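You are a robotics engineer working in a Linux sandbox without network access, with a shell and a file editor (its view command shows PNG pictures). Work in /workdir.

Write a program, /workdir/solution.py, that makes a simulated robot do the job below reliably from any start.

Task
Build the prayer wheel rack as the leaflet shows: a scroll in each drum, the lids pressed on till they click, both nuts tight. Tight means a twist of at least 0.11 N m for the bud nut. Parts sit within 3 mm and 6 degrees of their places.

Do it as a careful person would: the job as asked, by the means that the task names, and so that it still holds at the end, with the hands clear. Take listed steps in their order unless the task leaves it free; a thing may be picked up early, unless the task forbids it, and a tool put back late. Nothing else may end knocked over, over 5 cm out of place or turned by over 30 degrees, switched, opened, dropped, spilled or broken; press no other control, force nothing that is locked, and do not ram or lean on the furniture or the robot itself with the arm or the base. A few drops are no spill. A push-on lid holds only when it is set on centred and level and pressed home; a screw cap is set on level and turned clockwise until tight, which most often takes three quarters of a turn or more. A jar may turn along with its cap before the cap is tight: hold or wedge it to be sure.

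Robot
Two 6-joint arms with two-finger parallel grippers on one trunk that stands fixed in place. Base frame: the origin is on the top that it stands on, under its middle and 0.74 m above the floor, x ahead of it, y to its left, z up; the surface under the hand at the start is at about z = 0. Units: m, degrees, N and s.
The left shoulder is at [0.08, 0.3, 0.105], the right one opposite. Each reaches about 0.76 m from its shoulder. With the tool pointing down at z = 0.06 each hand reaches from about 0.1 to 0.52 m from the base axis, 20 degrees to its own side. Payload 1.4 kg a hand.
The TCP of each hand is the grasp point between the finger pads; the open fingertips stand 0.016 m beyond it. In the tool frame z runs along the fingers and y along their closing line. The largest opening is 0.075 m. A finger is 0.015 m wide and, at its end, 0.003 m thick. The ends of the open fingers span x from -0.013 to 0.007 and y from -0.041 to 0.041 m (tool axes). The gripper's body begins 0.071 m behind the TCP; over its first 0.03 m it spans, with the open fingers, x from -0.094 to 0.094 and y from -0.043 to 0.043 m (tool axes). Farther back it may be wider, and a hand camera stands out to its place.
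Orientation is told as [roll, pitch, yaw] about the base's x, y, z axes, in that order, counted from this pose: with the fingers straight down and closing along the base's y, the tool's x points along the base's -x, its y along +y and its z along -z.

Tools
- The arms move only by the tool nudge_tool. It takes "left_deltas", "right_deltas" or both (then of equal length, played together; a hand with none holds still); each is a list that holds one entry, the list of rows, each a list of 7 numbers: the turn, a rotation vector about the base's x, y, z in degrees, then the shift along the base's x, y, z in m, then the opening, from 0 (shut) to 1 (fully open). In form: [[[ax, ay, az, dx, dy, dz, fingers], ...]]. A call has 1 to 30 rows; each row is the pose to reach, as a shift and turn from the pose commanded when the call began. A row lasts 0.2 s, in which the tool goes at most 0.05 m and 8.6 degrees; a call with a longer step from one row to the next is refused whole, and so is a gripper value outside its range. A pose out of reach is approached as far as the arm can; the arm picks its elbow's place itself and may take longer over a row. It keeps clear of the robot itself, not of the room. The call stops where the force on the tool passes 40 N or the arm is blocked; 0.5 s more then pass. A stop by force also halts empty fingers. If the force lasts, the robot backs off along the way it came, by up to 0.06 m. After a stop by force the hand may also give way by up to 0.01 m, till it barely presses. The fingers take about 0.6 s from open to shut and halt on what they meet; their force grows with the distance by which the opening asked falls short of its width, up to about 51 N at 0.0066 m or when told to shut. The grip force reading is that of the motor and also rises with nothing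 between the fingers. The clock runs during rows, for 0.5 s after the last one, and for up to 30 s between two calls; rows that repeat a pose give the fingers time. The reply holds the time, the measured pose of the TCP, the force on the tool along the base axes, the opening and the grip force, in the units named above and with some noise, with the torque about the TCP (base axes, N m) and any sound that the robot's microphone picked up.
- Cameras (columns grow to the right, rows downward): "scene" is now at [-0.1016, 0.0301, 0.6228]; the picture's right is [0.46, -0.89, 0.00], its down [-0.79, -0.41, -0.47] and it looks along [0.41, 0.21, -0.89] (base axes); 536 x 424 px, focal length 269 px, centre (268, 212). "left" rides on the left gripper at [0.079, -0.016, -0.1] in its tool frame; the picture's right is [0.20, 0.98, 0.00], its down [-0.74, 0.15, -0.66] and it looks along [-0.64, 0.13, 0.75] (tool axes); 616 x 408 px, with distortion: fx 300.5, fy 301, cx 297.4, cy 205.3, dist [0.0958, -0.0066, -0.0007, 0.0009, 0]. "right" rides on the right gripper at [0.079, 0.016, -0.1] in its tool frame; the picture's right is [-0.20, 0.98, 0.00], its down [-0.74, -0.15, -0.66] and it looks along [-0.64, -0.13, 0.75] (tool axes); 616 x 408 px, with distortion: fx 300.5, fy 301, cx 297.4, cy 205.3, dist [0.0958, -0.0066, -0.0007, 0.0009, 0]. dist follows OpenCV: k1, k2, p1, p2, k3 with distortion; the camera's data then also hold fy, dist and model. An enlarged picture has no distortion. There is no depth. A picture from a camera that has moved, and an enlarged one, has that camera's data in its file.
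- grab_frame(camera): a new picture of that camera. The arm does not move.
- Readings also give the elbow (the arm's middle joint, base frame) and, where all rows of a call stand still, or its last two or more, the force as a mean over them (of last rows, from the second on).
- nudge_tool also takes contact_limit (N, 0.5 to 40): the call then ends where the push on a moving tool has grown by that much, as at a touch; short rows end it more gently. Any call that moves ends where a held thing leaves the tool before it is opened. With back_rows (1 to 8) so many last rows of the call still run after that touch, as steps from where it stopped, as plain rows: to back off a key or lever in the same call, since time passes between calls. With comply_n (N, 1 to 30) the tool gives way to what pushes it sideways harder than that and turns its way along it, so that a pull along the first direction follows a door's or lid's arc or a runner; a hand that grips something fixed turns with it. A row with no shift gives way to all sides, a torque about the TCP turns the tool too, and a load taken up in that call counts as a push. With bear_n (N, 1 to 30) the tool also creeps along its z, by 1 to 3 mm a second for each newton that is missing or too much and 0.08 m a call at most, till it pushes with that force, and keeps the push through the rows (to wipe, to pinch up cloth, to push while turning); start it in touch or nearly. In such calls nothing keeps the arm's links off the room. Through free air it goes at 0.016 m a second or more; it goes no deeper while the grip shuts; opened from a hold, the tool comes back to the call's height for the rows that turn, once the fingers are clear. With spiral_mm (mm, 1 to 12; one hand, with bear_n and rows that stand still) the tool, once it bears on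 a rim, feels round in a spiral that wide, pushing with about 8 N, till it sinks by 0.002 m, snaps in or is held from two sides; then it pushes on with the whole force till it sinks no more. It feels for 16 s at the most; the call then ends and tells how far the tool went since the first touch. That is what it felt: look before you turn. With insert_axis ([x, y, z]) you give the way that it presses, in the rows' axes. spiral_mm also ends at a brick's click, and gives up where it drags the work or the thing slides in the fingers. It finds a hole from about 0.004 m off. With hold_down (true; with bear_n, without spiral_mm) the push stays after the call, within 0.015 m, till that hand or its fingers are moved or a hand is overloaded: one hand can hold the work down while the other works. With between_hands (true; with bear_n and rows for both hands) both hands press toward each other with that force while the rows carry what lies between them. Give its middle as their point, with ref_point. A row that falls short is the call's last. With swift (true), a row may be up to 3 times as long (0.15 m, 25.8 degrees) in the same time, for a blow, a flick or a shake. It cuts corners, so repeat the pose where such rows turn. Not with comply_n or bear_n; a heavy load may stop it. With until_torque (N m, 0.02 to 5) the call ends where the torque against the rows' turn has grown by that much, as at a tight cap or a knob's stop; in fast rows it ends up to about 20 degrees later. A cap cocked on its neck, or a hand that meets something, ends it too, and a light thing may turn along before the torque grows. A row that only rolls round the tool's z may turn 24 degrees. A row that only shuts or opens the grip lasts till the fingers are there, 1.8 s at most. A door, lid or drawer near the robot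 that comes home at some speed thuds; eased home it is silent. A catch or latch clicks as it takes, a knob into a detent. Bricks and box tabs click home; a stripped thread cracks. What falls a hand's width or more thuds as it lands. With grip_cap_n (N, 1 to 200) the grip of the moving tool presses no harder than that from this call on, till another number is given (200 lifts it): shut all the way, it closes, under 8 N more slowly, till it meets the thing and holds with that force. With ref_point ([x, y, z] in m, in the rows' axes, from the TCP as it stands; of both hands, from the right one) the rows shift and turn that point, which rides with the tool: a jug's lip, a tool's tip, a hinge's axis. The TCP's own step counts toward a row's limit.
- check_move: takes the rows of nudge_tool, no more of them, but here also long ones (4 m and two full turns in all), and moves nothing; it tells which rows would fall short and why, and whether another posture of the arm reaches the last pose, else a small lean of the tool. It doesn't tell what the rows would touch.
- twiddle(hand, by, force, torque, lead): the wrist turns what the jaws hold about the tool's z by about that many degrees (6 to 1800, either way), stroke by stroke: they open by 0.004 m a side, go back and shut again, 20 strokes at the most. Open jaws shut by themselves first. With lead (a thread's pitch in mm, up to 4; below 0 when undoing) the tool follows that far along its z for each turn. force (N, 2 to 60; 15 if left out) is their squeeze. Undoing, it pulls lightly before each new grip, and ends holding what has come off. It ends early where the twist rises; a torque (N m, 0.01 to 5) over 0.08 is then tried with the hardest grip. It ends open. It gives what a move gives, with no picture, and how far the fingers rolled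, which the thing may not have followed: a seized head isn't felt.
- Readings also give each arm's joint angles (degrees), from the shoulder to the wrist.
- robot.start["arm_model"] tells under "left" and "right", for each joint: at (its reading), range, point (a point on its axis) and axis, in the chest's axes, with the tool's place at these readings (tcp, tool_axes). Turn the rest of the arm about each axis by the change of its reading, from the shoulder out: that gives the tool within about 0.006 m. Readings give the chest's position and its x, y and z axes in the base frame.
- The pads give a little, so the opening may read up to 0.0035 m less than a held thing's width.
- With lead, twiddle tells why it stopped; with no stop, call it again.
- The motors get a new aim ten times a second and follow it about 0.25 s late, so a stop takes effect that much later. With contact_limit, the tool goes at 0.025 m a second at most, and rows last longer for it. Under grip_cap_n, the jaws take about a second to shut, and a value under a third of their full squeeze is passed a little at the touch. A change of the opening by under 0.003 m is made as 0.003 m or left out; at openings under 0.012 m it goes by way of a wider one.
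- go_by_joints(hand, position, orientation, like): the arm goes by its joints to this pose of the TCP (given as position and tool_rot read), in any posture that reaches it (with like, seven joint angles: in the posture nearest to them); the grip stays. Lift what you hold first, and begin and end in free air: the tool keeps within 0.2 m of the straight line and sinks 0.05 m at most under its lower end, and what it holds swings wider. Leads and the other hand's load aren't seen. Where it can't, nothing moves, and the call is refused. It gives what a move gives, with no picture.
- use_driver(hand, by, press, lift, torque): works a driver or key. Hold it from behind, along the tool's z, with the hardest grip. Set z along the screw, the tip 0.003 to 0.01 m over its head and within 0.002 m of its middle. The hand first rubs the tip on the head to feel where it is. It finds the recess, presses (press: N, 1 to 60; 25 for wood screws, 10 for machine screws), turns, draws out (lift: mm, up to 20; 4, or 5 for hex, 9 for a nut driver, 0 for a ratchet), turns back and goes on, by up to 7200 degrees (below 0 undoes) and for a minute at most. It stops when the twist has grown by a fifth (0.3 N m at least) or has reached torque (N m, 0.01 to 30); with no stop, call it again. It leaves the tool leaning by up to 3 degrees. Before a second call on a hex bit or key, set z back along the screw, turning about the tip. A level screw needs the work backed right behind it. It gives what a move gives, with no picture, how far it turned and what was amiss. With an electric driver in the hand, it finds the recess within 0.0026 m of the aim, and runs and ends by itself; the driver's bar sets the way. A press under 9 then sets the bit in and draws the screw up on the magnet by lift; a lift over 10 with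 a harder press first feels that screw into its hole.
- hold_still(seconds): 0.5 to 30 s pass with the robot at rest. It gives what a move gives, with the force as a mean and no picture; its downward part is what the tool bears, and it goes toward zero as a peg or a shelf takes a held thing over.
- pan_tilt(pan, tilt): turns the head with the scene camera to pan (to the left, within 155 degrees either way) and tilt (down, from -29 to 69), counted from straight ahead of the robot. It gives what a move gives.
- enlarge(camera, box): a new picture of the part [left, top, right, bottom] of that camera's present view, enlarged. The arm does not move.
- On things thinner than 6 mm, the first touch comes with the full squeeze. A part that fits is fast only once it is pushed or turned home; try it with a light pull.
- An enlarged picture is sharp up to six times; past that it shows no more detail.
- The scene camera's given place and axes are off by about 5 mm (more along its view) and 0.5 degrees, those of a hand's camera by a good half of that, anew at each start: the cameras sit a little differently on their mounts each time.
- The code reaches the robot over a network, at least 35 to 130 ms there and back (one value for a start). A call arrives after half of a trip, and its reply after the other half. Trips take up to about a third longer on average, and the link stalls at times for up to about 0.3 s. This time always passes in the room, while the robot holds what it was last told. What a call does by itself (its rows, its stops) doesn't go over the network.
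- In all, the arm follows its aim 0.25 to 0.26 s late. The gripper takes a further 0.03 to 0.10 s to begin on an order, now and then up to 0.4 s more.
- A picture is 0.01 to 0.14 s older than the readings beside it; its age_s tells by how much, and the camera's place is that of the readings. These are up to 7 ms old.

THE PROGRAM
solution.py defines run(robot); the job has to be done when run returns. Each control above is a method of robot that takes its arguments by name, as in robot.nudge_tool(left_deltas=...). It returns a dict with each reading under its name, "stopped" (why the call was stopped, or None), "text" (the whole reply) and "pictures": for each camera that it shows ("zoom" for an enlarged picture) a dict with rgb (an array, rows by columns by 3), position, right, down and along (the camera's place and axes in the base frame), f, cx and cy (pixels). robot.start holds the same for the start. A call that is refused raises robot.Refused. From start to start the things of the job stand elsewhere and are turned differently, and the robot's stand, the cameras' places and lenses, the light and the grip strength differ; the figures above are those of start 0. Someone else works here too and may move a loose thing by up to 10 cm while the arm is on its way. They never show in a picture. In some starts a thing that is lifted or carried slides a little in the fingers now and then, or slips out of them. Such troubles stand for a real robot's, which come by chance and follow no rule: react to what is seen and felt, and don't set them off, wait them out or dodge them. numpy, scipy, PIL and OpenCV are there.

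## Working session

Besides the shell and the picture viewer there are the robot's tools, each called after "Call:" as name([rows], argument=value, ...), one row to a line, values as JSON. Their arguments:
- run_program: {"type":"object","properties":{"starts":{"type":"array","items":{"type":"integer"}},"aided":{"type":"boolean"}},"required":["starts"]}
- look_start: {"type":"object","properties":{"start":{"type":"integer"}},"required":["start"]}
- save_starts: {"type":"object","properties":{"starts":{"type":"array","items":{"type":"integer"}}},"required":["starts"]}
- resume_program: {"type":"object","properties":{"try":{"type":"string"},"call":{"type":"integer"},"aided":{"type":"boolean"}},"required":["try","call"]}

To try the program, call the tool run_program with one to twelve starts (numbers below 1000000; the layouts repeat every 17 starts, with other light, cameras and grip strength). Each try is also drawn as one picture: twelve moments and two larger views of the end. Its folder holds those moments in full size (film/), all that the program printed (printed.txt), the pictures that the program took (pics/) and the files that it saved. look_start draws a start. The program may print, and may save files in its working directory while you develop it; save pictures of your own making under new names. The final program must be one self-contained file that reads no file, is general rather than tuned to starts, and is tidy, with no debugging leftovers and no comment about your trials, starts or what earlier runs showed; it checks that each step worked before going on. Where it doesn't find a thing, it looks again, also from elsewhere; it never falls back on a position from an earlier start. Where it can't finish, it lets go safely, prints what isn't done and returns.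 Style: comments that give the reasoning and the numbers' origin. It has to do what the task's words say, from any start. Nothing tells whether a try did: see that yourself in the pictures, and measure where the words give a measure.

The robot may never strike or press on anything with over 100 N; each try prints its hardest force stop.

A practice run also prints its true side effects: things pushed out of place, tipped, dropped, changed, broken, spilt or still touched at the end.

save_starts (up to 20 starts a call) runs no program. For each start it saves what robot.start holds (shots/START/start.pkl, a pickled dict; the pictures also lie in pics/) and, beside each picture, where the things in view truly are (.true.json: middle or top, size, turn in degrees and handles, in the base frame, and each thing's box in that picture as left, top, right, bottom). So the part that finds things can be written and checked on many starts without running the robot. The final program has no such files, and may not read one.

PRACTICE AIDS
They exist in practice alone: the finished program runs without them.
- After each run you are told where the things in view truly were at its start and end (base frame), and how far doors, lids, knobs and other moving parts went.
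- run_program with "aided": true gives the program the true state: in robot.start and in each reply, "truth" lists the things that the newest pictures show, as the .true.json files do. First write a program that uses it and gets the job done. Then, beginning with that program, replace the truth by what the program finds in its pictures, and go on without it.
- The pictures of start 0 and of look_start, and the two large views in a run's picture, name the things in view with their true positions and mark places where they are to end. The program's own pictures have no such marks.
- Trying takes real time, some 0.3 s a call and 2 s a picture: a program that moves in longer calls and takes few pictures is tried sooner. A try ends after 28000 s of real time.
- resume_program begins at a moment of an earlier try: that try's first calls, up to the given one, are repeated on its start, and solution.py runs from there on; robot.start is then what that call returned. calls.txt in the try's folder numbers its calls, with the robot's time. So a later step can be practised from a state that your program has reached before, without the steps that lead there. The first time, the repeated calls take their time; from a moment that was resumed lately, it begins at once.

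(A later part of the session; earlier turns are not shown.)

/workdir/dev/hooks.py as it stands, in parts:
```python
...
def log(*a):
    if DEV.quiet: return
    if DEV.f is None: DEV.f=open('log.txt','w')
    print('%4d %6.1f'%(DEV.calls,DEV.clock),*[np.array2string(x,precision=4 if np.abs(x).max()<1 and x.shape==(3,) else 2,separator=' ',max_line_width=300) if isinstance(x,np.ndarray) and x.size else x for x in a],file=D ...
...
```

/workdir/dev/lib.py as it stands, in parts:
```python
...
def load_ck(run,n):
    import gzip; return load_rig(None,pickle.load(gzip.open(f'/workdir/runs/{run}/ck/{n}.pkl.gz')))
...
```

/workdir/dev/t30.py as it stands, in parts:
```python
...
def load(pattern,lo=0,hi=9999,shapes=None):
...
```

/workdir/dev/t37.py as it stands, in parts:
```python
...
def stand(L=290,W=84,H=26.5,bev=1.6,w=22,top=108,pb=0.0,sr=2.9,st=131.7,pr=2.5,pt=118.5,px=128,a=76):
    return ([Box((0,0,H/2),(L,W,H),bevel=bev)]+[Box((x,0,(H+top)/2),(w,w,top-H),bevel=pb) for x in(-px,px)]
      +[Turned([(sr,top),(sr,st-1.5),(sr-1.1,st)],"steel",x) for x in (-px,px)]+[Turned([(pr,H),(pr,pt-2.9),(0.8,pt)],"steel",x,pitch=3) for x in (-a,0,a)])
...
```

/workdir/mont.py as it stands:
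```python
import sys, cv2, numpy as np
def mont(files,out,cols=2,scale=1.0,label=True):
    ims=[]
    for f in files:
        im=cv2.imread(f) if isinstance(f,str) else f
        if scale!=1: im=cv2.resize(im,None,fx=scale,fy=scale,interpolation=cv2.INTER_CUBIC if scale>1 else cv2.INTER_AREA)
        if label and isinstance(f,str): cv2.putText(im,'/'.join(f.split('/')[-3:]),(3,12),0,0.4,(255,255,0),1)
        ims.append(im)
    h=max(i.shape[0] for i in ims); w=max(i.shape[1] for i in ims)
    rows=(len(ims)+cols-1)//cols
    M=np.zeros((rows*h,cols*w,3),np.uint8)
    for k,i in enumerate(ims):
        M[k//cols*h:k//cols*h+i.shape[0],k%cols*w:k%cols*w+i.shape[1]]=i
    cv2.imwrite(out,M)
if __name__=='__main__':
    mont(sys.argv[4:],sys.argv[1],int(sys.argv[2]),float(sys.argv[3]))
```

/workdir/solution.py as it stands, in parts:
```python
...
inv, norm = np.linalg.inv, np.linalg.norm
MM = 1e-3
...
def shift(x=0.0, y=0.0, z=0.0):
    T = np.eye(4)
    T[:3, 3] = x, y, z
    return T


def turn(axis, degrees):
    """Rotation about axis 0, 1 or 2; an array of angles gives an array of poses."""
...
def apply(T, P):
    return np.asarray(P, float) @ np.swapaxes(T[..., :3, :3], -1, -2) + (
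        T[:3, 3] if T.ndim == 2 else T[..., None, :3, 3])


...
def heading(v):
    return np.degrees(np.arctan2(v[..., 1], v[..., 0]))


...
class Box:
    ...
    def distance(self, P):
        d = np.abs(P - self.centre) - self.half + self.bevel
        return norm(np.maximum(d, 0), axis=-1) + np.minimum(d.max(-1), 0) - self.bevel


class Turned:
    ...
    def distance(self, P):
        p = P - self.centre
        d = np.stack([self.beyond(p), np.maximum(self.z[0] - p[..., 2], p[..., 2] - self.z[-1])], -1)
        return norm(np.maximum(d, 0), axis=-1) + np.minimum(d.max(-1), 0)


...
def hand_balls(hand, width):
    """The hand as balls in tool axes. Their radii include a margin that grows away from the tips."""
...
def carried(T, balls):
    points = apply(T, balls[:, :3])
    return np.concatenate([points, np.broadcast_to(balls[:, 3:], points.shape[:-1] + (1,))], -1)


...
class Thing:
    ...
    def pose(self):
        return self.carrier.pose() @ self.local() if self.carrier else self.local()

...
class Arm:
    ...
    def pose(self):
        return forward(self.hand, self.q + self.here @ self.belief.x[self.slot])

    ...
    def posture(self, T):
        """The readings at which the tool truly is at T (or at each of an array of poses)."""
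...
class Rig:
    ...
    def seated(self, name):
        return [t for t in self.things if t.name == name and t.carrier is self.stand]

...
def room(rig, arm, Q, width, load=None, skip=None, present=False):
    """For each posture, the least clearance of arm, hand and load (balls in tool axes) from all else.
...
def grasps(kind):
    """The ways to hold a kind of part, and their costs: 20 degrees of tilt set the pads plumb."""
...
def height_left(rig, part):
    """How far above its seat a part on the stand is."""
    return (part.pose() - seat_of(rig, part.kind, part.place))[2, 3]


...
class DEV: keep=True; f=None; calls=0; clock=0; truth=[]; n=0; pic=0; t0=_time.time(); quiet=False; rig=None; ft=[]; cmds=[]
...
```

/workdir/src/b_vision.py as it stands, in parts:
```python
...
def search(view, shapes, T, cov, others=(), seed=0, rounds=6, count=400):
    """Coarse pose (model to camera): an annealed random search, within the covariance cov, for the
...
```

Call:
run_program(starts=[154,156,159,160,186,185], aided=true)

```text
start 154: the program ran to its end; ended at 1234 s after 1349 calls; force stops 0; side effects: none; picture: runs/031_start154/film.png
truly, at the start (base frame, m): wheel stand middle [0.276, 0.07, 0.066], turned -90.0 degrees; wheel drum middle [0.201, 0.335, 0.024], turned -49.0 degrees; paper scroll middle [0.401, 0.543, 0.019], turned 147.0 degrees; bearing bush middle [0.118, 0.113, 0.005], turned 10.0 degrees; wheel drum middle [0.11, 0.483, 0.024], turned 135.0 degrees; paper scroll middle [0.273, -0.276, 0.019], turned 119.0 degrees; bearing bush middle [0.126, -0.015, 0.005], turned -129.0 degrees; wheel drum middle [0.198, -0.161, 0.024], turned 4.0 degrees; paper scroll middle [0.202, -0.349, 0.019], turned 65.0 degrees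; top rail middle [0.195, 0.059, 0.008], turned -89.0 degrees; drum lid middle [0.375, 0.128, 0.013], turned -180.0 degrees; drum lid middle [0.334, -0.166, 0.013], turned -34.0 degrees; drum lid middle [0.517, -0.254, 0.013], turned -170.0 degrees; bud nut middle [0.408, 0.439, 0.014], turned -23.0 degrees; bud nut middle [0.403, -0.193, 0.014], turned -98.0 degrees; lid middle [0.545, -0.53, 0.104], turned -90.0 degrees
truly, at the end (base frame, m): wheel stand middle [0.276, 0.07, 0.066], turned -90.0 degrees; wheel drum middle [0.276, 0.145, 0.059], turned -174.0 degrees; wheel drum middle [0.277, 0.07, 0.059], turned -28.0 degrees; wheel drum middle [0.277, -0.006, 0.059], turned 10.0 degrees; top rail middle [0.277, 0.069, 0.114], turned -90.0 degrees; drum lid middle [0.276, 0.145, 0.09], turned -150.0 degrees; drum lid middle [0.277, -0.006, 0.09], turned -9.0 degrees; drum lid middle [0.277, 0.07, 0.09], turned -126.0 degrees; bud nut middle [0.276, 0.198, 0.135], turned -75.0 degrees; bud nut middle [0.277, -0.058, 0.135], turned -78.0 degrees; lid middle [0.545, -0.53, 0.104], turned -90.0 degrees; cinnabar jar middle [0.545, -0.53, 0.054], turned -90.0 degrees; lid middle [0.585, 0.61, 0.065], turned -90.0 degrees
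scroll: the right arm stopped: stopped in row 11 (right hand): the held thing left the tool; the commanded pose is now the measured one
The rack is built.

start 156: the program ran to its end; ended at 1261 s after 1343 calls; force stops 0; side effects: none; picture: runs/031_start156/film.png
truly, at the start (base frame, m): wheel stand middle [0.297, -0.235, 0.066], turned -90.0 degrees; bearing bush middle [0.376, -0.192, 0.005], turned 137.0 degrees; wheel drum middle [0.355, -0.027, 0.024], turned -137.0 degrees; paper scroll middle [0.342, 0.115, 0.019], turned -10.0 degrees; bearing bush middle [0.435, -0.002, 0.005], turned -71.0 degrees; wheel drum middle [0.469, -0.187, 0.024], turned 49.0 degrees; paper scroll middle [0.096, -0.165, 0.019], turned 37.0 degrees; wheel drum middle [0.101, -0.489, 0.024], turned -111.0 degrees; paper scroll middle [0.409, -0.489, 0.019], turned 164.0 degrees; top rail middle [0.207, -0.225, 0.008], turned -95.0 degrees; drum lid middle [0.171, 0.084, 0.013], turned 148.0 degrees; drum lid middle [0.357, -0.587, 0.013], turned -15.0 degrees; drum lid middle [0.252, -0.664, 0.013], turned -65.0 degrees; bud nut middle [0.057, -0.061, 0.014], turned 114.0 degrees; bud nut middle [0.15, -0.672, 0.014], turned 157.0 degrees; lid middle [0.585, 0.31, 0.065], turned -90.0 degrees
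truly, at the end (base frame, m): wheel stand middle [0.297, -0.235, 0.066], turned -90.0 degrees; wheel drum middle [0.297, -0.235, 0.059], turned -149.0 degrees; wheel drum middle [0.297, -0.311, 0.059], turned 43.0 degrees; paper scroll middle [0.298, -0.16, 0.057], turned 91.0 degrees; wheel drum middle [0.297, -0.159, 0.059], turned 63.0 degrees; paper scroll middle [0.297, -0.236, 0.057], turned -144.0 degrees; top rail middle [0.298, -0.234, 0.114], turned -90.0 degrees; drum lid middle [0.297, -0.311, 0.09], turned 69.0 degrees; drum lid middle [0.297, -0.235, 0.09], turned 51.0 degrees; drum lid middle [0.297, -0.159, 0.09], turned 24.0 degrees; bud nut middle [0.297, -0.363, 0.135], turned -49.0 degrees; bud nut middle [0.297, -0.107, 0.135], turned -123.0 degrees
The rack is built.

start 159: the program ran to its end; ended at 1117 s after 1254 calls; force stops 0; side effects: none; picture: runs/031_start159/film.png
truly, at the start (base frame, m): wheel stand middle [0.286, 0.299, 0.066], turned 88.0 degrees; bearing bush middle [0.409, 0.413, 0.005], turned -101.0 degrees; wheel drum middle [0.136, 0.473, 0.024], turned -77.0 degrees; paper scroll middle [0.332, 0.558, 0.019], turned 88.0 degrees; bearing bush middle [0.386, 0.272, 0.005], turned -137.0 degrees; wheel drum middle [0.152, 0.616, 0.024], turned -127.0 degrees; paper scroll middle [0.098, -0.084, 0.019], turned 154.0 degrees; bearing bush middle [0.218, -0.292, 0.005], turned 11.0 degrees; wheel drum middle [0.134, 0.2, 0.024], turned -73.0 degrees; paper scroll middle [0.527, -0.006, 0.019], turned 176.0 degrees; top rail middle [0.204, 0.269, 0.008], turned -91.0 degrees; drum lid middle [0.402, 0.347, 0.013], turned -139.0 degrees; drum lid middle [0.269, -0.084, 0.013], turned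 -16.0 degrees; drum lid middle [0.102, 0.016, 0.013], turned 156.0 degrees; bud nut middle [0.222, 0.677, 0.014], turned -19.0 degrees; bud nut middle [0.222, 0.041, 0.014], turned -24.0 degrees
truly, at the end (base frame, m): wheel stand middle [0.286, 0.299, 0.066], turned 88.0 degrees; wheel drum middle [0.286, 0.299, 0.059], turned -169.0 degrees; wheel drum middle [0.289, 0.375, 0.059], turned -148.0 degrees; wheel drum middle [0.284, 0.223, 0.059], turned -165.0 degrees; top rail middle [0.287, 0.299, 0.114], turned 88.0 degrees; drum lid middle [0.289, 0.375, 0.09], turned -171.0 degrees; drum lid middle [0.286, 0.299, 0.09], turned 19.0 degrees; drum lid middle [0.284, 0.223, 0.09], turned -127.0 degrees; bud nut middle [0.29, 0.427, 0.135], turned -71.0 degrees; bud nut middle [0.283, 0.171, 0.135], turned -7.0 degrees; leaflet middle [0.554, 0.378, 0.133], turned -90.0 degrees
lid: the lid isn't where the move was planned
The rack is built.

start 160: the program ran to its end; ended at 1383 s after 1609 calls; force stops 0; side effects: none; picture: runs/031_start160/film.png
truly, at the start (base frame, m): wheel stand middle [0.29, 0.07, 0.066], turned -90.0 degrees; bearing bush middle [0.411, 0.181, 0.005], turned 57.0 degrees; wheel drum middle [0.225, 0.287, 0.024], turned -46.0 degrees; paper scroll middle [0.355, 0.516, 0.019], turned -108.0 degrees; wheel drum middle [0.394, 0.416, 0.024], turned -16.0 degrees; paper scroll middle [0.096, -0.003, 0.019], turned -134.0 degrees; bearing bush middle [0.078, 0.11, 0.005], turned 67.0 degrees; wheel drum middle [0.293, -0.256, 0.024], turned -133.0 degrees; paper scroll middle [0.389, -0.018, 0.019], turned -66.0 degrees; top rail middle [0.198, -0.033, 0.008], turned -86.0 degrees; drum lid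 middle [0.034, -0.114, 0.013], turned -3.0 degrees; drum lid middle [0.364, -0.136, 0.013], turned 174.0 degrees; bud nut middle [0.2, 0.166, 0.014], turned -111.0 degrees; bud nut middle [0.409, -0.277, 0.014], turned 114.0 degrees; lid middle [0.545, -0.53, 0.104], turned -90.0 degrees; leaflet middle [0.556, 0.053, 0.133], turned -95.0 degrees
truly, at the end (base frame, m): wheel stand middle [0.29, 0.07, 0.066], turned -90.0 degrees; wheel drum middle [0.29, 0.146, 0.059], turned -160.0 degrees; wheel drum middle [0.29, -0.006, 0.059], turned -107.0 degrees; wheel drum middle [0.29, 0.07, 0.059], turned -67.0 degrees; top rail middle [0.291, 0.07, 0.114], turned -90.0 degrees; drum lid middle [0.29, 0.146, 0.09], turned 71.0 degrees; drum lid middle [0.29, -0.006, 0.09], turned -10.0 degrees; drum lid middle [0.29, 0.07, 0.09], turned -143.0 degrees; bud nut middle [0.29, 0.198, 0.135], turned -57.0 degrees; bud nut middle [0.29, -0.058, 0.135], turned 146.0 degrees; lid middle [0.545, -0.53, 0.104], turned -90.0 degrees; cinnabar jar middle [0.545, -0.53, 0.054], turned -90.0 degrees
bush: the bush isn't where the move was planned
lid: the right arm stopped: stopped in row 6 (right hand): the held thing left the tool; the commanded pose is now the measured one
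The rack is built.

start 186: the program ran to its end; ended at 1356 s after 1543 calls; force stops 0; side effects: none; picture: runs/031_start186/film.png
truly, at the start (base frame, m): wheel stand middle [0.456, -0.239, 0.066], turned -47.0 degrees; bearing bush middle [0.358, -0.074, 0.005], turned 33.0 degrees; wheel drum middle [0.185, -0.052, 0.024], turned 60.0 degrees; paper scroll middle [0.057, -0.125, 0.019], turned -88.0 degrees; bearing bush middle [0.273, -0.042, 0.005], turned -82.0 degrees; wheel drum middle [0.428, -0.05, 0.024], turned -76.0 degrees; paper scroll middle [0.333, -0.37, 0.019], turned -31.0 degrees; bearing bush middle [0.63, -0.291, 0.005], turned -160.0 degrees; wheel drum middle [0.708, -0.567, 0.024], turned -121.0 degrees; paper scroll middle [0.462, -0.521, 0.019], turned -133.0 degrees; top rail middle [0.381, -0.28, 0.008], turned -45.0 degrees; drum lid middle [0.248, 0.018, 0.013], turned 48.0 degrees; drum lid middle [0.539, -0.471, 0.013], turned 101.0 degrees; drum lid middle [0.653, -0.432, 0.013], turned -85.0 degrees; bud nut middle [0.265, -0.358, 0.014], turned -35.0 degrees; bud nut middle [0.792, -0.472, 0.014], turned -168.0 degrees
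truly, at the end (base frame, m): wheel stand middle [0.432, -0.262, 0.066], turned -31.0 degrees; bearing bush middle [0.367, -0.222, 0.031], turned 74.0 degrees; wheel drum middle [0.368, -0.222, 0.059], turned -8.0 degrees; wheel drum middle [0.497, -0.301, 0.059], turned -108.0 degrees; paper scroll middle [0.498, -0.301, 0.057], turned -3.0 degrees; bearing bush middle [0.432, -0.261, 0.031], turned -121.0 degrees; wheel drum middle [0.432, -0.261, 0.059], turned -58.0 degrees; paper scroll middle [0.433, -0.261, 0.057], turned -81.0 degrees; top rail middle [0.433, -0.262, 0.114], turned 149.0 degrees; drum lid middle [0.432, -0.261, 0.09], turned 153.0 degrees; drum lid middle [0.497, -0.301, 0.09], turned -68.0 degrees; bud nut middle [0.542, -0.328, 0.135], turned -164.0 degrees; lid middle [0.265, 0.35, 0.065], turned -45.0 degrees; beeswax tin middle [0.265, 0.35, 0.035], turned -45.0 degrees
nut: the stand isn't where the move was planned
The rack is built.

start 185: the program ran to its end; ended at 476 s after 508 calls; force stops 0; side effects: none; picture: runs/031_start185/film.png
truly, at the start (base frame, m): wheel stand middle [0.386, -0.192, 0.066], turned -45.0 degrees; bearing bush middle [0.193, -0.055, 0.005], turned 122.0 degrees; wheel drum middle [0.121, 0.048, 0.024], turned -47.0 degrees; paper scroll middle [0.005, 0.161, 0.019], turned 179.0 degrees; bearing bush middle [0.323, 0.079, 0.005], turned 7.0 degrees; wheel drum middle [0.079, -0.059, 0.024], turned 157.0 degrees; paper scroll middle [0.355, -0.483, 0.019], turned -104.0 degrees; bearing bush middle [0.176, -0.128, 0.005], turned -146.0 degrees; wheel drum middle [0.659, -0.18, 0.024], turned -155.0 degrees; paper scroll middle [0.627, -0.549, 0.019], turned -25.0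 degrees; top rail middle [0.28, -0.303, 0.008], turned -18.0 degrees; drum lid middle [0.242, -0.019, 0.013], turned -51.0 degrees; drum lid middle [0.403, -0.039, 0.013], turned 99.0 degrees; drum lid middle [0.536, -0.389, 0.013], turned 148.0 degrees; bud nut middle [0.313, 0.02, 0.014], turned -55.0 degrees; bud nut middle [0.567, -0.316, 0.014], turned -97.0 degrees
truly, at the end (base frame, m): wheel stand middle [0.386, -0.192, 0.066], turned -45.0 degrees; wheel drum middle [0.44, -0.246, 0.059], turned -140.0 degrees; paper scroll middle [0.084, 0.1, 0.019], turned -180.0 degrees; wheel drum middle [0.386, -0.192, 0.059], turned 87.0 degrees; paper scroll middle [0.441, -0.245, 0.057], turned -64.0 degrees; paper scroll middle [0.627, -0.549, 0.019], turned -25.0 degrees; top rail middle [0.28, -0.303, 0.008], turned -18.0 degrees; drum lid middle [0.403, -0.039, 0.013], turned 99.0 degrees; drum lid middle [0.536, -0.389, 0.013], turned 148.0 degrees; bud nut middle [0.313, 0.02, 0.014], turned -55.0 degrees; lid middle [0.194, 0.421, 0.065], turned -45.0 degrees; beeswax tin middle [0.194, 0.421, 0.035], turned -45.0 degrees
drum: the drum isn't where the move was planned
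drum: the drum isn't seen where it was
scroll: the scroll isn't where the move was planned
scroll: no clear way for the right arm
scroll: no clear way for the right arm
scroll: no clear way for the right arm
scroll: no clear way for the right arm
scroll: no clear way for the right arm
scroll: no clear way for the right arm
scroll: no clear way for the right arm
scroll: no clear way for the right arm
scroll: no clear way for the right arm
scroll: no clear way for the right arm
scroll: no clear way for the right arm
scroll: no clear way for the right arm
scroll: no clear way for the right arm
scroll: no clear way for the right arm
scroll: no clear way for the right arm
scroll: no clear way for the right arm
scroll: no clear way for the right arm
scroll: no clear way for the right arm
scroll: no clear way for the right arm
scroll: no clear way for the right arm
scroll: no clear way for the right arm
scroll: no clear way for the right arm
scroll: no clear way for the right arm
Not done: 2 x scroll, 3 x lid, 1 x rail, 2 x nut
```

```bash
cd /workdir; grep -n "SETBACK" runs/031_start185/log.txt | head -5 | cut -c1-150; ./sg 031_start185 420 512 "PLAN|SETBACK|set down|lost|found|held|grip|follow|TEXT|travel|SHORT|CHECK|SEATED|put_on" | cut -c1-220 | head -60
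```

```text
416: 314  265.9 SETBACK the drum isn't where the move was planned 
433: 338  291.0 SETBACK the drum isn't seen where it was 
573: 451  394.0 SETBACK the scroll isn't where the move was planned 
578: 456  399.9 SETBACK no clear way for the right arm 
581: 457  399.9 SETBACK no clear way for the right arm 
 422 370.1 follow right miss [-0.26 -0.08 0.4 -0.38 -0.07 -0.09] mm [0.25 -1.83 -1.28] way [-1. -1. 1. -1. -1. -1.] 
 426 372.3 follow right miss [0.01 0.02 -0.22 0.05 -0.15 -0.07] mm [0.64 -0.2 1.08] way [-1. -1. 1. -1. -1. -1.] 
 428 372.3 ERR scroll view -1.1 lat -0.1 up 0.3 dist 144 | z 0.7 true [441. -246. 142.]
 428 372.3 CHECKPOINT hover scroll real 563
 430 374.5 follow right miss [0.03 0.13 -0.08 0.22 0.23 -0.05] mm [-0.6202 0.8216 -0.6631] way [0. -1. 1. -1. 1. 0.] 
 432 374.5 threaded scroll 0 0 [0.05 0.13 0.03 -0.28 -0. -9.76]
 432 374.5 ERR scroll view -0.2 lat -0.8 up -0.5 dist 144 | z -0.3 true [440. -245. 127.]
 434 376.9 follow right miss [-0. 0.09 0.12 -0.31 0. -0.1 ] mm [0.7114 0.1686 -0.8222] way [0. 1. 1. -1. 0. 0.] 
 434 376.9 CHECKPOINT lowered scroll real 572
 437 377.9 SEATED scroll -76 True [-75.93 -0.24 38.31]
 437 377.9 ERR scroll view -0.9 lat -0.5 up -1.2 dist 160 | z -0.4 true [441. -245. 57.]
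 439 380.3 follow right miss [0. 0.21 -0.16 -0.55 -0. -0. ] mm [2.98 0.39 0.36] way [0. 1. -1. 1. 0. 0.] 
 439 380.3 CHECKPOINT scroll real 578
 439 380.3 PLAN scroll [0.0055 0.1604 0. ] right grasp 5 facing 60 lean 0 cost 3.61 None
 439 380.3 travel left try 0 rows 16 room 0.025 [0.07 0.03] [0. 11.71 72.19 74.1 -0. 0. ]
 442 386.7 follow left miss [0.5 -0.61 0.01 -0.4 -0.7 -0.1 ] mm [0.5 1.19 3.95] way [-1. 1. -1. -1. -1. 1.] 
 442 386.7 travel right try 0 rows 31 room 0.015 [0.03 0.02] [98.42 35.92 62.48 66.49 -13.54 -38.32]
 445 392.0 follow right miss [-0.32 -0.12 -0.68 0.41 0.24 0.32] mm [1.9 0.93 3.99] way [1. 1. -1. 1. -1. -1.] 
 449 394.0 follow right miss [-0.21 0.29 -0.28 0.22 -0.05 -0.03] mm [1.78 0.36 -0.93] way [1. -1. 1. -1. -1. -1.] 
 450 394.0 fit scroll right BAD share 0.01 n 54 maha 0.3 d [-0.1 -0. 0.03 -0.26 -0.66 -0.63] sd [1.36 1.28 0.84] f 300 swell -0.02
 450 394.0 fit scroll right BAD share 0.02 n 66 maha 0.4 d [-0.07 -0.01 0.01 0.26 -2.53 -0.32] sd [1.86 1.85 1.19] f 300 swell -0.01
 451 394.0 SETBACK the scroll isn't where the move was planned 
 451 394.0 travel left try 0 rows 16 room 0.040 [0.02 0.07] [60. -16.38 99.02 75.37 0. -0. ]
 454 398.8 follow left miss [0. -0.42 -0.42 0.23 0.4 0. ] mm [-1.35 -0.01 3.4 ] way [1. -1. 1. 1. 1. 1.] 
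 455 398.8 SHORT right 9 [98.62 37.25 58.71 69.24 -14.18 -38.91] right hand would fall short: row 3, 4, 5, 6, 7, 8, 9 (row 3: the arm would meet the o
 456 399.9 follow right miss [-0.02 -1.06 21.41 -17.59 0.07 -0.1 ] mm [-1.12 7.25 -85.4 ] way [0. 1. -1. 1. 0. 0.] CUT
 456 399.9 SETBACK no clear way for the right arm 
 457 399.9 SHORT right 7 [98.2 37.46 58.28 68.26 -13.5 -38.4 ] right hand would fall short: row 1, 2, 3, 4, 5, 6, 7 (row 1: the arm would meet the oth
 457 399.9 follow right miss [-0.02 -1.14 21.22 -16.12 0.07 -0. ] mm [-0.22 1.46 -85.16] way [0. 1. -1. 1. 0. 0.] CUT
 457 399.9 SETBACK no clear way for the right arm 
 458 399.9 SHORT right 7 [98.2 37.46 58.28 68.26 -13.5 -38.4 ] right hand would fall short: row 1, 2, 3, 4, 5, 6, 7 (row 1: the arm would meet the oth
 458 399.9 follow right miss [-0.02 -1.14 21.22 -16.12 0.07 -0. ] mm [-0.22 1.46 -85.16] way [0. 1. -1. 1. 0. 0.] CUT
 458 399.9 SETBACK no clear way for the right arm 
 459 399.9 SHORT right 7 [98.2 37.46 58.28 68.26 -13.5 -38.4 ] right hand would fall short: row 1, 2, 3, 4, 5, 6, 7 (row 1: the arm would meet the oth
 459 399.9 follow right miss [-0.02 -1.14 21.22 -16.12 0.07 -0. ] mm [-0.22 1.46 -85.16] way [0. 1. -1. 1. 0. 0.] CUT
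 459 399.9 SETBACK no clear way for the right arm 
 460 399.9 SHORT right 7 [98.2 37.46 58.28 68.26 -13.5 -38.4 ] right hand would fall short: row 1, 2, 3, 4, 5, 6, 7 (row 1: the arm would meet the oth
 460 399.9 follow right miss [-0.02 -1.14 21.22 -16.12 0.07 -0. ] mm [-0.22 1.46 -85.16] way [0. 1. -1. 1. 0. 0.] CUT
 460 399.9 SETBACK no clear way for the right arm 
 461 399.9 SHORT right 7 [98.2 37.46 58.28 68.26 -13.5 -38.4 ] right hand would fall short: row 1, 2, 3, 4, 5, 6, 7 (row 1: the arm would meet the oth
 461 399.9 follow right miss [-0.02 -1.14 21.22 -16.12 0.07 -0. ] mm [-0.22 1.46 -85.16] way [0. 1. -1. 1. 0. 0.] CUT
 461 399.9 travel right try 4 rows 45 room -0.001 [0. 0.08] [-60. -16.38 99.02 75.37 -0. 0. ]
 462 399.9 SHORT right 30 [94.84 34.95 65.95 63.98 -10.37 -34.47] right hand would fall short: row 1, 2, 3, 4, 5, 6, 7, 8, 9, 10, 11, 12, 13, 14, 15, 
 462 399.9 SETBACK no clear way for the right arm 
 463 399.9 SHORT right 7 [98.2 37.46 58.28 68.26 -13.5 -38.4 ] right hand would fall short: row 1, 2, 3, 4, 5, 6, 7 (row 1: the arm would meet the oth
 463 399.9 follow right miss [-0.02 -1.14 21.22 -16.12 0.07 -0. ] mm [-0.22 1.46 -85.16] way [0. 1. -1. 1. 0. 0.] CUT
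 463 399.9 SETBACK no clear way for the right arm 
 464 399.9 SHORT right 7 [98.2 37.46 58.28 68.26 -13.5 -38.4 ] right hand would fall short: row 1, 2, 3, 4, 5, 6, 7 (row 1: the arm would meet the oth
 464 399.9 follow right miss [-0.02 -1.14 21.22 -16.12 0.07 -0. ] mm [-0.22 1.46 -85.16] way [0. 1. -1. 1. 0. 0.] CUT
 464 399.9 SETBACK no clear way for the right arm 
 465 399.9 SHORT right 7 [98.2 37.46 58.28 68.26 -13.5 -38.4 ] right hand would fall short: row 1, 2, 3, 4, 5, 6, 7 (row 1: the arm would meet the oth
 465 399.9 follow right miss [-0.02 -1.14 21.22 -16.12 0.07 -0. ] mm [-0.22 1.46 -85.16] way [0. 1. -1. 1. 0. 0.] CUT
 465 399.9 SETBACK no clear way for the right arm 
 466 399.9 SHORT right 7 [98.2 37.46 58.28 68.26 -13.5 -38.4 ] right hand would fall short: row 1, 2, 3, 4, 5, 6, 7 (row 1: the arm would meet the oth
 466 399.9 follow right miss [-0.02 -1.14 21.22 -16.12 0.07 -0. ] mm [-0.22 1.46 -85.16] way [0. 1. -1. 1. 0. 0.] CUT
 466 399.9 SETBACK no clear way for the right arm 
 467 399.9 SHORT right 7 [98.2 37.46 58.28 68.26 -13.5 -38.4 ] right hand would fall short: row 1, 2, 3, 4, 5, 6, 7 (row 1: the arm would meet the oth
 467 399.9 follow right miss [-0.02 -1.14 21.22 -16.12 0.07 -0. ] mm [-0.22 1.46 -85.16] way [0. 1. -1. 1. 0. 0.] CUT
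 467 399.9 SETBACK no clear way for the right arm 
 468 399.9 SHORT right 7 [98.2 37.46 58.28 68.26 -13.5 -38.4 ] right hand would fall short: row 1, 2, 3, 4, 5, 6, 7 (row 1: the arm would meet the oth
```

```bash
cd /workdir; grep -E "SETBACK|STROKE|TIGHT|RAKE|stroke h" runs/031_start186/log.txt | cut -c1-170
```

```text
 681  528.8 RAKE nut [ 0.7913 -0.4747  0.0135] right cost 0.44
 828  662.1 STROKE right cost 2.27 [-285. -435.] tilt 20
 861  681.7 stroke height 5.4 idle 0.101
 872  697.0 stroke height 5.2 idle 0.080
 883  711.8 stroke height 5.0 idle 0.060
 894  726.5 stroke height 3.8 idle 0.070
 908  743.4 stroke height 4.6 idle 0.080
 922  760.2 stroke height 3.7 idle 0.090
 936  777.2 stroke height 3.3 idle 0.080
 950  794.1 stroke height 3.0 idle 0.073
 961  808.5 stroke height 2.0 idle 0.080
 972  823.2 stroke height 2.4 idle 0.090
 986  840.5 stroke height 2.1 idle 0.080
1000  857.3 stroke height 1.9 idle 0.076
1014  874.2 stroke height 1.3 idle 0.076
1025  888.7 stroke height 1.1 idle 0.078
1039  905.5 stroke height 0.7 idle 0.076
1053  922.6 stroke height 0.4 idle 0.074
1062  929.5 TIGHT [0.1305 0.2362 0.2212] height 0.4
1136  977.1 STROKE right cost 2.76 [-307.5 -427.5] tilt 40
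1187 1006.8 stroke height 6.5 idle 0.098
1204 1024.0 stroke height 6.0 idle 0.096
1218 1038.9 stroke height 5.5 idle 0.098
1235 1055.8 stroke height 5.4 idle 0.099
1249 1070.7 stroke height 4.9 idle 0.099
1263 1085.8 stroke height 4.5 idle 0.100
1280 1102.5 stroke height 4.1 idle 0.101
1297 1119.5 stroke height 3.7 idle 0.102
1311 1134.4 stroke height 3.6 idle 0.103
1325 1149.8 stroke height 3.1 idle 0.109
1339 1164.9 stroke height 2.7 idle 0.103
1359 1184.0 stroke height 2.7 idle 0.109
1368 1196.8 SETBACK the stand isn't where the move was planned 
1396 1214.4 STROKE right cost 3.64 [-345. -435.] tilt 30
1432 1238.0 stroke height 1.6 idle 0.081
1443 1249.8 stroke height 1.4 idle 0.076
1454 1261.6 stroke height 1.1 idle 0.079
1465 1273.5 stroke height 0.6 idle 0.080
1476 1285.4 stroke height 0.6 idle 0.081
1487 1296.8 stroke height 0.3 idle 0.083
1498 1308.2 stroke height -0.3 idle 0.086
1509 1320.1 stroke height -0.4 idle 0.087
1520 1331.9 stroke height 0.0 idle 0.086
1531 1343.6 stroke height -0.2 idle 0.087
1538 1349.5 TIGHT [0.33 0.25] height -0.2
```

```bash
cd /workdir; ./sg 031_start186 1325 1400 "twist|stroke|SETBACK|fit stand|ERR|align|TEXT" | cut -c1-200; ./sg 031_start185 439 457 | cut -c1-420
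```

```text
1325 1149.8 stroke height 3.1 idle 0.109
1325 1149.8 ERR nut view 1.2 lat 0.1 up 1.0 dist 136 | z 0.6 true [542. -334. 138.] {'yaw': -155.0, 'tilt': 0, 'foot_top_z': [0.125, 0.152]}
1328 1152.8 twist 15 0.096 width 24.5
1330 1156.7 twist 120 0.057 width 24.8
1333 1162.6 CHECKPOINT stroke real 3116
1334 1162.6 fit stand right OK share 0.80 n 115 maha 1.1 d [0.02 -0.06 -0.14 -2.23 -0.66 -0.71] sd [0.1984 0.4385 0.145 ] f 300 swell -0.08
1334 1162.6 align stand 0 off 1.38 [0.15 0.33 0.52 1.26 -0.54 -3.04]
1337 1164.9 fit stand right OK share 0.80 n 114 maha 4.8 d [-0.02 -0.06 0.19 1.41 0.09 1.11] sd [0.1777 0.3631 0.1285] f 300 swell -0.09
1337 1164.9 align stand 1 off 0.74 [0.06 0.05 0.01 1.04 -0.15 1.42]
1339 1164.9 stroke height 2.7 idle 0.103
1339 1164.9 ERR nut view 1.3 lat 0.4 up 0.7 dist 137 | z 0.3 true [542. -334. 138.] {'yaw': 85.0, 'tilt': 0, 'foot_top_z': [0.124, 0.151]}
1342 1168.2 twist 15 0.144 width 24.8
1344 1172.1 twist 120 0.065 width 25.2
1347 1177.8 CHECKPOINT stroke real 3187
1348 1177.8 fit stand right OK share 0.79 n 117 maha 1.3 d [0.04 -0.29 -0.06 -0.77 -0.58 -0.73] sd [0.186 0.4428 0.1458] f 300 swell -0.11
1348 1177.8 align stand 0 off 1.51 [0.31 0.11 0.74 2.19 -0.04 -2.77]
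1351 1180.0 fit stand right OK share 0.81 n 107 maha 1.7 d [-0.13 0.07 0.11 -0.01 0.1 0.91] sd [0.2129 0.4053 0.1446] f 300 swell -0.05
1351 1180.0 align stand 1 off 2.71 [0.26 0.71 0.3 -0.89 2. -6.27]
1354 1182.0 fit stand right OK share 0.79 n 111 maha 0.3 d [0.08 0.02 -0.01 -0.1 0.42 -0.23] sd [0.1898 0.355 0.1263] f 300 swell -0.07
1354 1182.0 align stand 2 off 1.91 [-0.01 0.52 0.07 -0.04 1.01 -4.61]
1357 1184.0 fit stand right OK share 0.80 n 112 maha 0.6 d [0.02 -0. 0.08 0.57 0.08 -0.09] sd [0.1811 0.3647 0.1302] f 300 swell -0.09
1357 1184.0 align stand 3 off 0.68 [-0.07 0.33 0.05 -0.22 0.65 -1.49]
1359 1184.0 stroke height 2.7 idle 0.109
1359 1184.0 ERR nut view 1.2 lat 0.2 up 1.5 dist 138 | z 1.1 true [542. -334. 137.] {'yaw': -36.0, 'tilt': 0, 'foot_top_z': [0.124, 0.151]}
1362 1187.2 twist 15 0.145 width 25.2
1364 1191.1 twist 120 0.120 width 25.6
1367 1196.8 CHECKPOINT stroke real 3274
1368 1196.8 fit stand right BAD share 0.29 n 119 maha 2.7 d [0.1 -0.49 -0.05 1.22 -0.33 -2.62] sd [0.3266 0.5971 0.2158] f 300 swell -0.35
1368 1196.8 fit stand right BAD share 0.35 n 120 maha 5.2 d [0.14 -0.04 1.23 1.1 -0.75 -5.12] sd [0.5082 0.8145 0.2966] f 300 swell -0.26
1368 1196.8 fit stand right OK share 0.75 n 86 maha 4.5 d [0.33 -0.3 16.16 -1.48 31.97 -0.29] sd [0.34 1.09 0.44] f 300 swell -0.14
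1368 1196.8 SETBACK the stand isn't where the move was planned 
1371 1201.3 TEXT go_by_joints 
1376 1206.1 fit stand scene OK share 0.78 n 212 maha 3.3 d [-0.06 -0.16 -0.32 2.17 0.62 1.75] sd [0.83 0.1951 0.7699] f 686 swell -0.16
1383 1209.7 fit stand scene OK share 0.75 n 225 maha 4.3 d [-0.09 0.05 0.11 1.07 -0.48 0.98] sd [0.6788 0.1232 0.6269] f 761 swell -0.65
1396 1214.4 STROKE right cost 3.64 [-345. -435.] tilt 30
 439 380.3 PLAN scroll [0.0055 0.1604 0. ] right grasp 5 facing 60 lean 0 cost 3.61 None
 450 394.0 fit scroll right BAD share 0.01 n 54 maha 0.3 d [-0.1 -0. 0.03 -0.26 -0.66 -0.63] sd [1.36 1.28 0.84] f 300 swell -0.02
 450 394.0 fit scroll right BAD share 0.02 n 66 maha 0.4 d [-0.07 -0.01 0.01 0.26 -2.53 -0.32] sd [1.86 1.85 1.19] f 300 swell -0.01
 451 394.0 SETBACK the scroll isn't where the move was planned 
 456 399.9 SETBACK no clear way for the right arm 
 457 399.9 SETBACK no clear way for the right arm 
```

```bash
cd /workdir; sed -n 1,40p dev/lib.py; cat res; cat > /tmp/t.py <<'E'
import sys; sys.path.insert(0,'/workdir/dev'); from lib import *
import solution as S
from solution import *
DEV.quiet=True
for n in (1194,1347):
    import glob
    cks=sorted(int(f.split('/')[-1].split('.')[0]) for f in glob.glob('runs/031_start186/ck/*'))
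    k=min(cks,key=lambda c:abs(c-n)); rig=load_ck('031_start186',k); arm=rig.arms[1]; nut=rig.seated('nut')[0]
    holds=grasps(nut.kind)[0]; hold=holds[7]; arc=np.arange(-307.5,-428,-7.5)
    print(k,'height',height_left(rig,nut)/MM, heading(nut.pose()[:3,0]))
    for h in (0,-0.002):
        Q=arm.posture(shift(z=h)@nut.pose()@turn(2,arc)@hold); print(np.round(room(rig,arm,Q,0.0375,skip=nut)/MM,1))
    T=nut.pose()@turn(2,arc)@hold
    for i in (12,14,16):
        B=carried(T[i],hand_balls('right',0.0375)); d=rig.stand.distance(B[:,:3])-B[:,3]; j=np.argsort(d)[:3]; print(arc[i],d[j]/MM,hand_balls('right',0.0375)[j]/MM, apply(inv(rig.stand.pose()),B[j[0],:3])/MM)
        print('  cam',d[-1]/MM,apply(inv(rig.stand.pose()),B[-1,:3])/MM)
E
python /tmp/t.py
```

```text
import glob,os,sys,pickle,json,time
sys.path[:0]=['/workdir','/workdir/dev']
for _f in sorted(glob.glob('/workdir/src/*.py')): exec(compile(open(_f).read(),_f,'exec'))
exec(open('/workdir/dev/hooks.py').read())
from mont import mont
from scipy.spatial import cKDTree
np.set_printoptions(linewidth=220,precision=3,suppress=True)
def adjoint(T):
    R,t=T[:3,:3],T[:3,3]; A=np.zeros((6,6)); A[:3,:3]=A[3:,3:]=R; A[3:,:3]=np.cross(t,R.T).T; return A
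def camcov(T,rot,mm):
    A=adjoint(inv(T)); return A@spread(rot,mm)@A.T
def draw(view,shapes,T,others=(),k=2,im=None,col=(0,255,0),gamma=1):
    if im is None: im=cv2.resize((255*(cv2.cvtColor(view.picture['rgb'],cv2.COLOR_RGB2BGR)/255.)**gamma).astype(np.uint8),None,fx=k,fy=k,interpolation=cv2.INTER_CUBIC)
    P,M,C=outline(shapes,T,others); uv,n,g,ok=in_pixels(view,T,P,M)
    for p in uv[ok]: cv2.circle(im,tuple(int(x) for x in np.round(((p+.5)*k-.5)*8)),7,col,-1,cv2.LINE_AA,3)
    return im
def refine(make,dims,free,obs,iters=6,minshare=0.35,prior=0.05):
    """obs: list of [view,T,cov,T0,others]"""
    dims=dict(dims)
    for it in range(iters):
        A=np.eye(len(free))*prior; b=np.zeros(len(free)); shares=[]; rs=[]; sw=[]
        for o in obs:
            v,T,cov,T0,others=o[:5]; S=make(**dims)
            T,c,sh,n=fit(v,S,T,T0,cov,others); F=fit.last; o[1]=T; shares.append(sh)
            if sh<minshare: continue
            P0,M0,_=outline(S,T,others); D=[]; g=norm(F['J'][:,3:6],axis=1); sw.append(F['swell'])
            for k in free:
                d=dict(dims); d[k]+=0.01; P1,M1,_=outline(make(**d),T,others)
                j=cKDTree(np.c_[P1,M1*0.003]).query(np.c_[F['P'],F['M']*0.003])[1]
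                D.append(np.clip(((P1[j]-F['P'])*F['M']).sum(1)/0.01,-0.002,0.002)*g)
            D=np.array(D).T; w=F['w']/(2*F['sigma'])**2; J=F['J']; W=np.pad(inv(cov),(0,1))+np.diag([0]*6+[0.3**-2]); H=J.T@(J*w[:,None])+W; B=J.T@(D*w[:,None])
            A+=D.T@(D*w[:,None])-B.T@np.linalg.solve(H,B); b+=D.T@(w*F['res'])-B.T@np.linalg.solve(H,J.T@(w*F['res'])-W@np.r_[gap(T0,T),F['swell']]); rs.append(np.sqrt((w*F['res']**2).sum()/w.sum()))
        x=np.linalg.solve(A,b)
        for k,dx in zip(free,x): dims[k]+=float(np.clip(dx,-1.5,1.5))
        if it in(0,iters-1): print(it,'share %.2f/%.2f rms %.3f swell %.2f+-%.2f'%(np.median(shares),min(shares),np.median(rs),np.mean(sw),np.std(sw)),{k:round(dims[k],2) for k in free})
    print('sd',np.round(np.sqrt(np.diag(inv(A))),2))
    return dims
def read_pose(r,h):
    T=shift(*r[h+'_position']); T[:3,:3]=Rotation.from_euler('xyz',r[h+'_tool_rot'],degrees=True).as_matrix(); return T@DOWN
import functools
#!/bin/bash
sed "s/RUN/$1/; s/CALL/$2/" /workdir/dev/${3:-x_res.py} > /workdir/dev/x_tmp.py; cd /workdir; python build.py x_tmp.py
1195 height 6.475303869704449 0.5095131957100809
[8.5 8.6 8.5 8.4 8.3 8.3 8.3 8.3 8.4 8.5 8.8 9.1 9.3 9.4 9.3 9.2 9. ]
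[6.6 6.6 6.6 6.5 6.3 6.3 6.3 6.3 6.4 6.5 6.8 7.2 7.4 7.5 7.5 7.3 7.1]
-397.5 [ 9.266  9.784 11.524] [[  4.1  -20.15  15.5    1.9 ]
 [  4.1   20.15  15.5    1.9 ]
 [  0.05 -20.15  15.5    1.9 ]] [-130.406   19.122  131.817]
  cam 29.793615738112706 [ 19.494  10.313 176.194]
-412.5 [ 9.341  9.982 11.832] [[  4.1  -20.15  15.5    1.9 ]
 [  4.1   20.15  15.5    1.9 ]
 [  0.05 -20.15  15.5    1.9 ]] [-125.14    19.141  131.89 ]
  cam 31.19274166097436 [ 17.398 -28.325 176.014]
-427.5 [ 8.994  9.529 11.527] [[  4.1  -20.15  15.5    1.9 ]
 [  4.1   20.15  15.5    1.9 ]
 [  0.05  20.15  15.5    1.9 ]] [-120.048   17.796  131.955]
  cam 48.82014582949655 [  5.374 -65.104 175.705]
1347 height 2.6941911320927936 0.4843662139959924
[4.6 4.7 4.6 4.5 4.4 4.4 4.4 4.5 4.5 4.7 5.  5.4 5.6 5.8 5.8 5.6 5.3]
[2.7 2.8 2.7 2.6 2.4 2.4 2.4 2.5 2.5 2.7 3.1 3.6 4.  4.1 4.1 3.8 3.4]
-397.5 [5.648 6.904 7.761] [[  4.1  -20.15  15.5    1.9 ]
 [  4.1   20.15  15.5    1.9 ]
 [  0.05 -20.15  15.5    1.9 ]] [-129.811   18.683  128.044]
  cam 26.86966580972566 [ 19.844  10.018 173.27 ]
-412.5 [5.751 7.204 8.149] [[  4.1  -20.15  15.5    1.9 ]
 [  4.1   20.15  15.5    1.9 ]
 [  0.05 -20.15  15.5    1.9 ]] [-124.545   18.708  128.147]
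  cam 28.38989332289619 [ 17.795 -28.623 173.049]
-427.5 [5.307 6.576 8.049] [[  4.1  -20.15  15.5    1.9 ]
 [  4.1   20.15  15.5    1.9 ]
 [  0.05 -20.15  15.5    1.9 ]] [-119.452   17.369  128.24 ]
  cam 46.815648864577334 [  5.816 -65.416 172.643]
```

```bash
cd /workdir; ./sg 031_start186 1325 1368 "follow|twist" | cut -c1-200; grep -h -A1 "twist" runs/031_start15[469]/log.txt runs/031_start160/log.txt runs/028*/log.txt | grep -c follow; python - <<'E'
import re,glob,numpy as np
# z miss at the end of each return stroke and the CW stroke
for f in sorted(glob.glob('/workdir/runs/03[1]*/log.txt')+glob.glob('/workdir/runs/028*/log.txt')):
    L=open(f).read().split('\n'); ret=[];cw=[]
    for i,l in enumerate(L):
        if 'CHECKPOINT stroke' in l and 'follow' in L[i-1] and 'twist' in L[i-2]:
            z=lambda s: float(re.search(r'mm \[(.*?)\]',s)[1].split()[2])
            ret.append(z(L[i-1])); cw.append(z(L[i-3]))
    if ret: print(f[14:26],len(ret),'ret',np.round([min(ret),np.median(ret),max(ret)],1),'cw',np.round([min(cw),np.median(cw),max(cw)],1))
E
```

```text
1325 1149.8 stroke height 3.1 idle 0.109
1325 1149.8 ERR nut view 1.2 lat 0.1 up 1.0 dist 136 | z 0.6 true [542. -334. 138.] {'yaw': -155.0, 'tilt': 0, 'foot_top_z': [0.125, 0.152]}
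1328 1152.8 follow right miss [0.1 0.03 -0.59 -0.01 1.31 1.18] mm [2.74 3.35 4.39] way [1. -1. 1. -1. -1. -1.] 
1328 1152.8 twist 15 0.096 width 24.5
1330 1156.7 follow right miss [-0.55 -0.6 0.45 -0.9 -0.23 1.34] mm [0.65 -5.5 3.49] way [1. 1. -1. 1. -1. -1.] 
1330 1156.7 twist 120 0.057 width 24.8
1333 1162.6 follow right miss [-0.03 -0.44 0.29 -0.58 -0.25 -0.72] mm [0.56 -0.81 2.23] way [-1. 1. -1. 1. 1. 1.] 
1333 1162.6 CHECKPOINT stroke real 3116
1336 1164.9 follow right miss [0.09 -0.59 1.07 -0.45 0.04 0.1 ] mm [-1.68 1.25 -0.43] way [-1. -1. 1. -1. 1. 1.] 
1339 1164.9 stroke height 2.7 idle 0.103
1339 1164.9 ERR nut view 1.3 lat 0.4 up 0.7 dist 137 | z 0.3 true [542. -334. 138.] {'yaw': 85.0, 'tilt': 0, 'foot_top_z': [0.124, 0.151]}
1342 1168.2 follow right miss [-0.11 0.05 0.23 -0.17 1.2 1.53] mm [0.66 1.52 -0.4 ] way [1. -1. 1. -1. -1. -1.] 
1342 1168.2 twist 15 0.144 width 24.8
1344 1172.1 follow right miss [-0.46 -0.24 0.34 -0.59 0.28 1.33] mm [0.1 -3.34 0.31] way [1. 1. -1. 1. -1. -1.] 
1344 1172.1 twist 120 0.065 width 25.2
1347 1177.8 follow right miss [0.01 -0.53 0.53 -0.44 -0.39 -0.88] mm [-0.86 -0.5 1.44] way [-1. 1. -1. 1. 1. 1.] 
1347 1177.8 CHECKPOINT stroke real 3187
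1350 1180.0 follow right miss [-0.21 -0.43 -0.83 0.37 -0.02 0.03] mm [0.56 -1.95 7.37] way [-1. -1. 1. -1. 1. 1.] 
1353 1182.0 follow right miss [-0.17 -0.32 -0.39 0.28 0.07 0.08] mm [-0.2 -1.22 4.39] way [-1. -1. 1. -1. 1. 1.] 
1356 1184.0 follow right miss [-0.07 -0.31 0.28 -0.24 0.15 0.06] mm [-0.08 -0.15 1.38] way [-1. -1. 1. -1. 1. 1.] 
1359 1184.0 stroke height 2.7 idle 0.109
1359 1184.0 ERR nut view 1.2 lat 0.2 up 1.5 dist 138 | z 1.1 true [542. -334. 137.] {'yaw': -36.0, 'tilt': 0, 'foot_top_z': [0.124, 0.151]}
1362 1187.2 follow right miss [-0.1 -0.22 0.02 -0.08 1.09 1.15] mm [0.66 1.45 2.71] way [1. -1. 1. -1. -1. -1.] 
1362 1187.2 twist 15 0.145 width 25.2
1364 1191.1 follow right miss [-0.46 -0.81 0.85 -1.01 0.27 1.43] mm [-0.12 -3.47 2.68] way [1. 1. -1. 1. -1. -1.] 
1364 1191.1 twist 120 0.120 width 25.6
1367 1196.8 follow right miss [0.09 -0.31 0. -0.35 -0.18 -1.01] mm [0.53 0.48 2.53] way [-1. 1. -1. 1. 1. 1.] 
1367 1196.8 CHECKPOINT stroke real 3274
1368 1196.8 fit stand right BAD share 0.29 n 119 maha 2.7 d [0.1 -0.49 -0.05 1.22 -0.33 -2.62] sd [0.3266 0.5971 0.2158] f 300 swell -0.35
1368 1196.8 fit stand right BAD share 0.35 n 120 maha 5.2 d [0.14 -0.04 1.23 1.1 -0.75 -5.12] sd [0.5082 0.8145 0.2966] f 300 swell -0.26
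1368 1196.8 SETBACK the stand isn't where the move was planned 
766
028_start153 32 ret [-1.6 -0.3  0.4] cw [-0.2  1.6  2.6]
028_start157 36 ret [-1.3 -0.2  1.3] cw [-0.1  1.6  3.5]
028_start158 33 ret [-2.1 -0.6  0.9] cw [-0.9  1.4  2.8]
028_start161 36 ret [-2.4  0.3  2.1] cw [-4.   2.3  3.8]
028_start165 30 ret [-2.6 -0.5  1. ] cw [-1.   0.8  2.5]
028_start168 38 ret [-4.2 -1.4  1. ] cw [-4.5  0.8  3.1]
031_start154 35 ret [-1.2 -0.6  0.5] cw [-0.5  1.2  2.5]
031_start156 33 ret [-2.3 -0.3  1.1] cw [-0.9  1.4  2.6]
031_start159 26 ret [-1.3 -0.   0.6] cw [-0.   1.8  2.3]
031_start160 32 ret [-0.7  0.7  1.8] cw [-0.7  1.3  4.2]
031_start186 39 ret [-1.3  1.3  3. ] cw [-2.5  1.9  4.5]
```

```bash
cd /workdir; python - <<'E'
import cv2,numpy as np,pickle
ims=[cv2.imread(f'runs/031_start186/fits/{n:04d}.jpg') for n in (1357,1368)]
cv2.imwrite('/tmp/o.png',np.hstack(ims))
ft,_=pickle.load(open('runs/031_start186/ft.pkl','rb'))
for e in ft:
    if 1339<e[0]<1372 and e[1]=='right': print(e[0],e[2],e[3],e[4],e[5])
E
grep -nE "^ *13(6[0-8]) " runs/031_start186/calls.txt | cut -c1-200; ls runs/031_start186/film
```

```text
1340 [-12.7, 36.6, 0.0, 55.8, 69.0, 54.2, -58.4] [4.4, -1.09, 2.23] [2.3, -0.3, -0.2] [-0.1, 0.08, -0.02]
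1342 [-11.2, 28.3, 0.0, 70.1, 53.5, 59.7, -41.8] None [4.5, -1.7, 3.2] [-0.13, -0.14, 0.12]
1344 [4.8, 41.2, 0.0, 47.6, 76.8, 127.2, 67.2] None [-8.4, -3.2, -0.2] [0.07, 0.0, 0.03]
1345 [4.7, 41.1, 0.0, 47.6, 76.9, 127.2, 67.7] [0.64, 0.07, 0.48] [1.3, 0.4, 1.2] [-0.02, -0.01, 0.0]
1347 [-12.5, 36.1, 0.0, 55.8, 69.2, 54.7, -57.3] None [-8.0, 3.8, -3.0] [-0.12, -0.01, -0.08]
1350 [-12.8, 36.9, 0.0, 53.6, 70.4, 54.2, -58.2] None [-0.4, 0.2, 0.0] [-0.05, 0.05, -0.02]
1353 [-12.8, 36.9, 0.0, 54.0, 70.4, 54.0, -58.4] None [3.4, -0.7, 2.6] [-0.04, 0.11, -0.07]
1356 [-12.7, 36.9, 0.0, 54.7, 69.9, 54.0, -58.4] None [4.4, -1.0, 2.5] [-0.01, 0.09, -0.07]
1360 [-12.8, 36.9, 0.0, 54.7, 69.9, 53.9, -58.4] [4.41, -1.38, 3.44] [6.7, -2.0, 6.0] [-0.13, 0.07, -0.06]
1362 [-11.3, 28.3, 0.0, 69.6, 53.9, 59.6, -41.6] None [5.2, -3.1, 4.0] [-0.14, -0.18, 0.11]
1364 [4.7, 40.7, 0.0, 48.0, 76.4, 127.0, 66.9] None [-7.7, -2.6, 0.0] [0.04, 0.06, 0.09]
1365 [4.6, 40.7, 0.0, 48.0, 76.5, 127.1, 67.3] [0.83, -0.02, 0.23] [1.7, 0.6, 0.1] [-0.03, 0.03, -0.02]
1367 [-12.5, 36.6, 0.0, 54.9, 69.6, 54.3, -57.3] None [-8.2, 2.7, -4.3] [-0.09, -0.03, -0.09]
1370 [-12.5, 39.8, 0.0, 41.7, 79.0, 54.1, -57.9] None [-7.7, 2.7, -4.3] [-0.03, -0.01, -0.07]
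1360:1360 1185.9 s nudge_tool
1361:1361 1186.0 s check_move
1362:1362 1187.2 s nudge_tool
1363:1363 1187.3 s check_move
1364:1364 1191.1 s nudge_tool
1365:1365 1192.5 s nudge_tool
1366:1366 1192.6 s check_move
1367:1367 1196.8 s nudge_tool
1368:1368 1197.0 s grab_frame
00_0s.png
01_33s.png
02_90s.png
03_143s.png
04_223s.png
05_347s.png
06_533s.png
07_658s.png
08_817s.png
09_1005s.png
10_1210s.png
11_1356s.png
```

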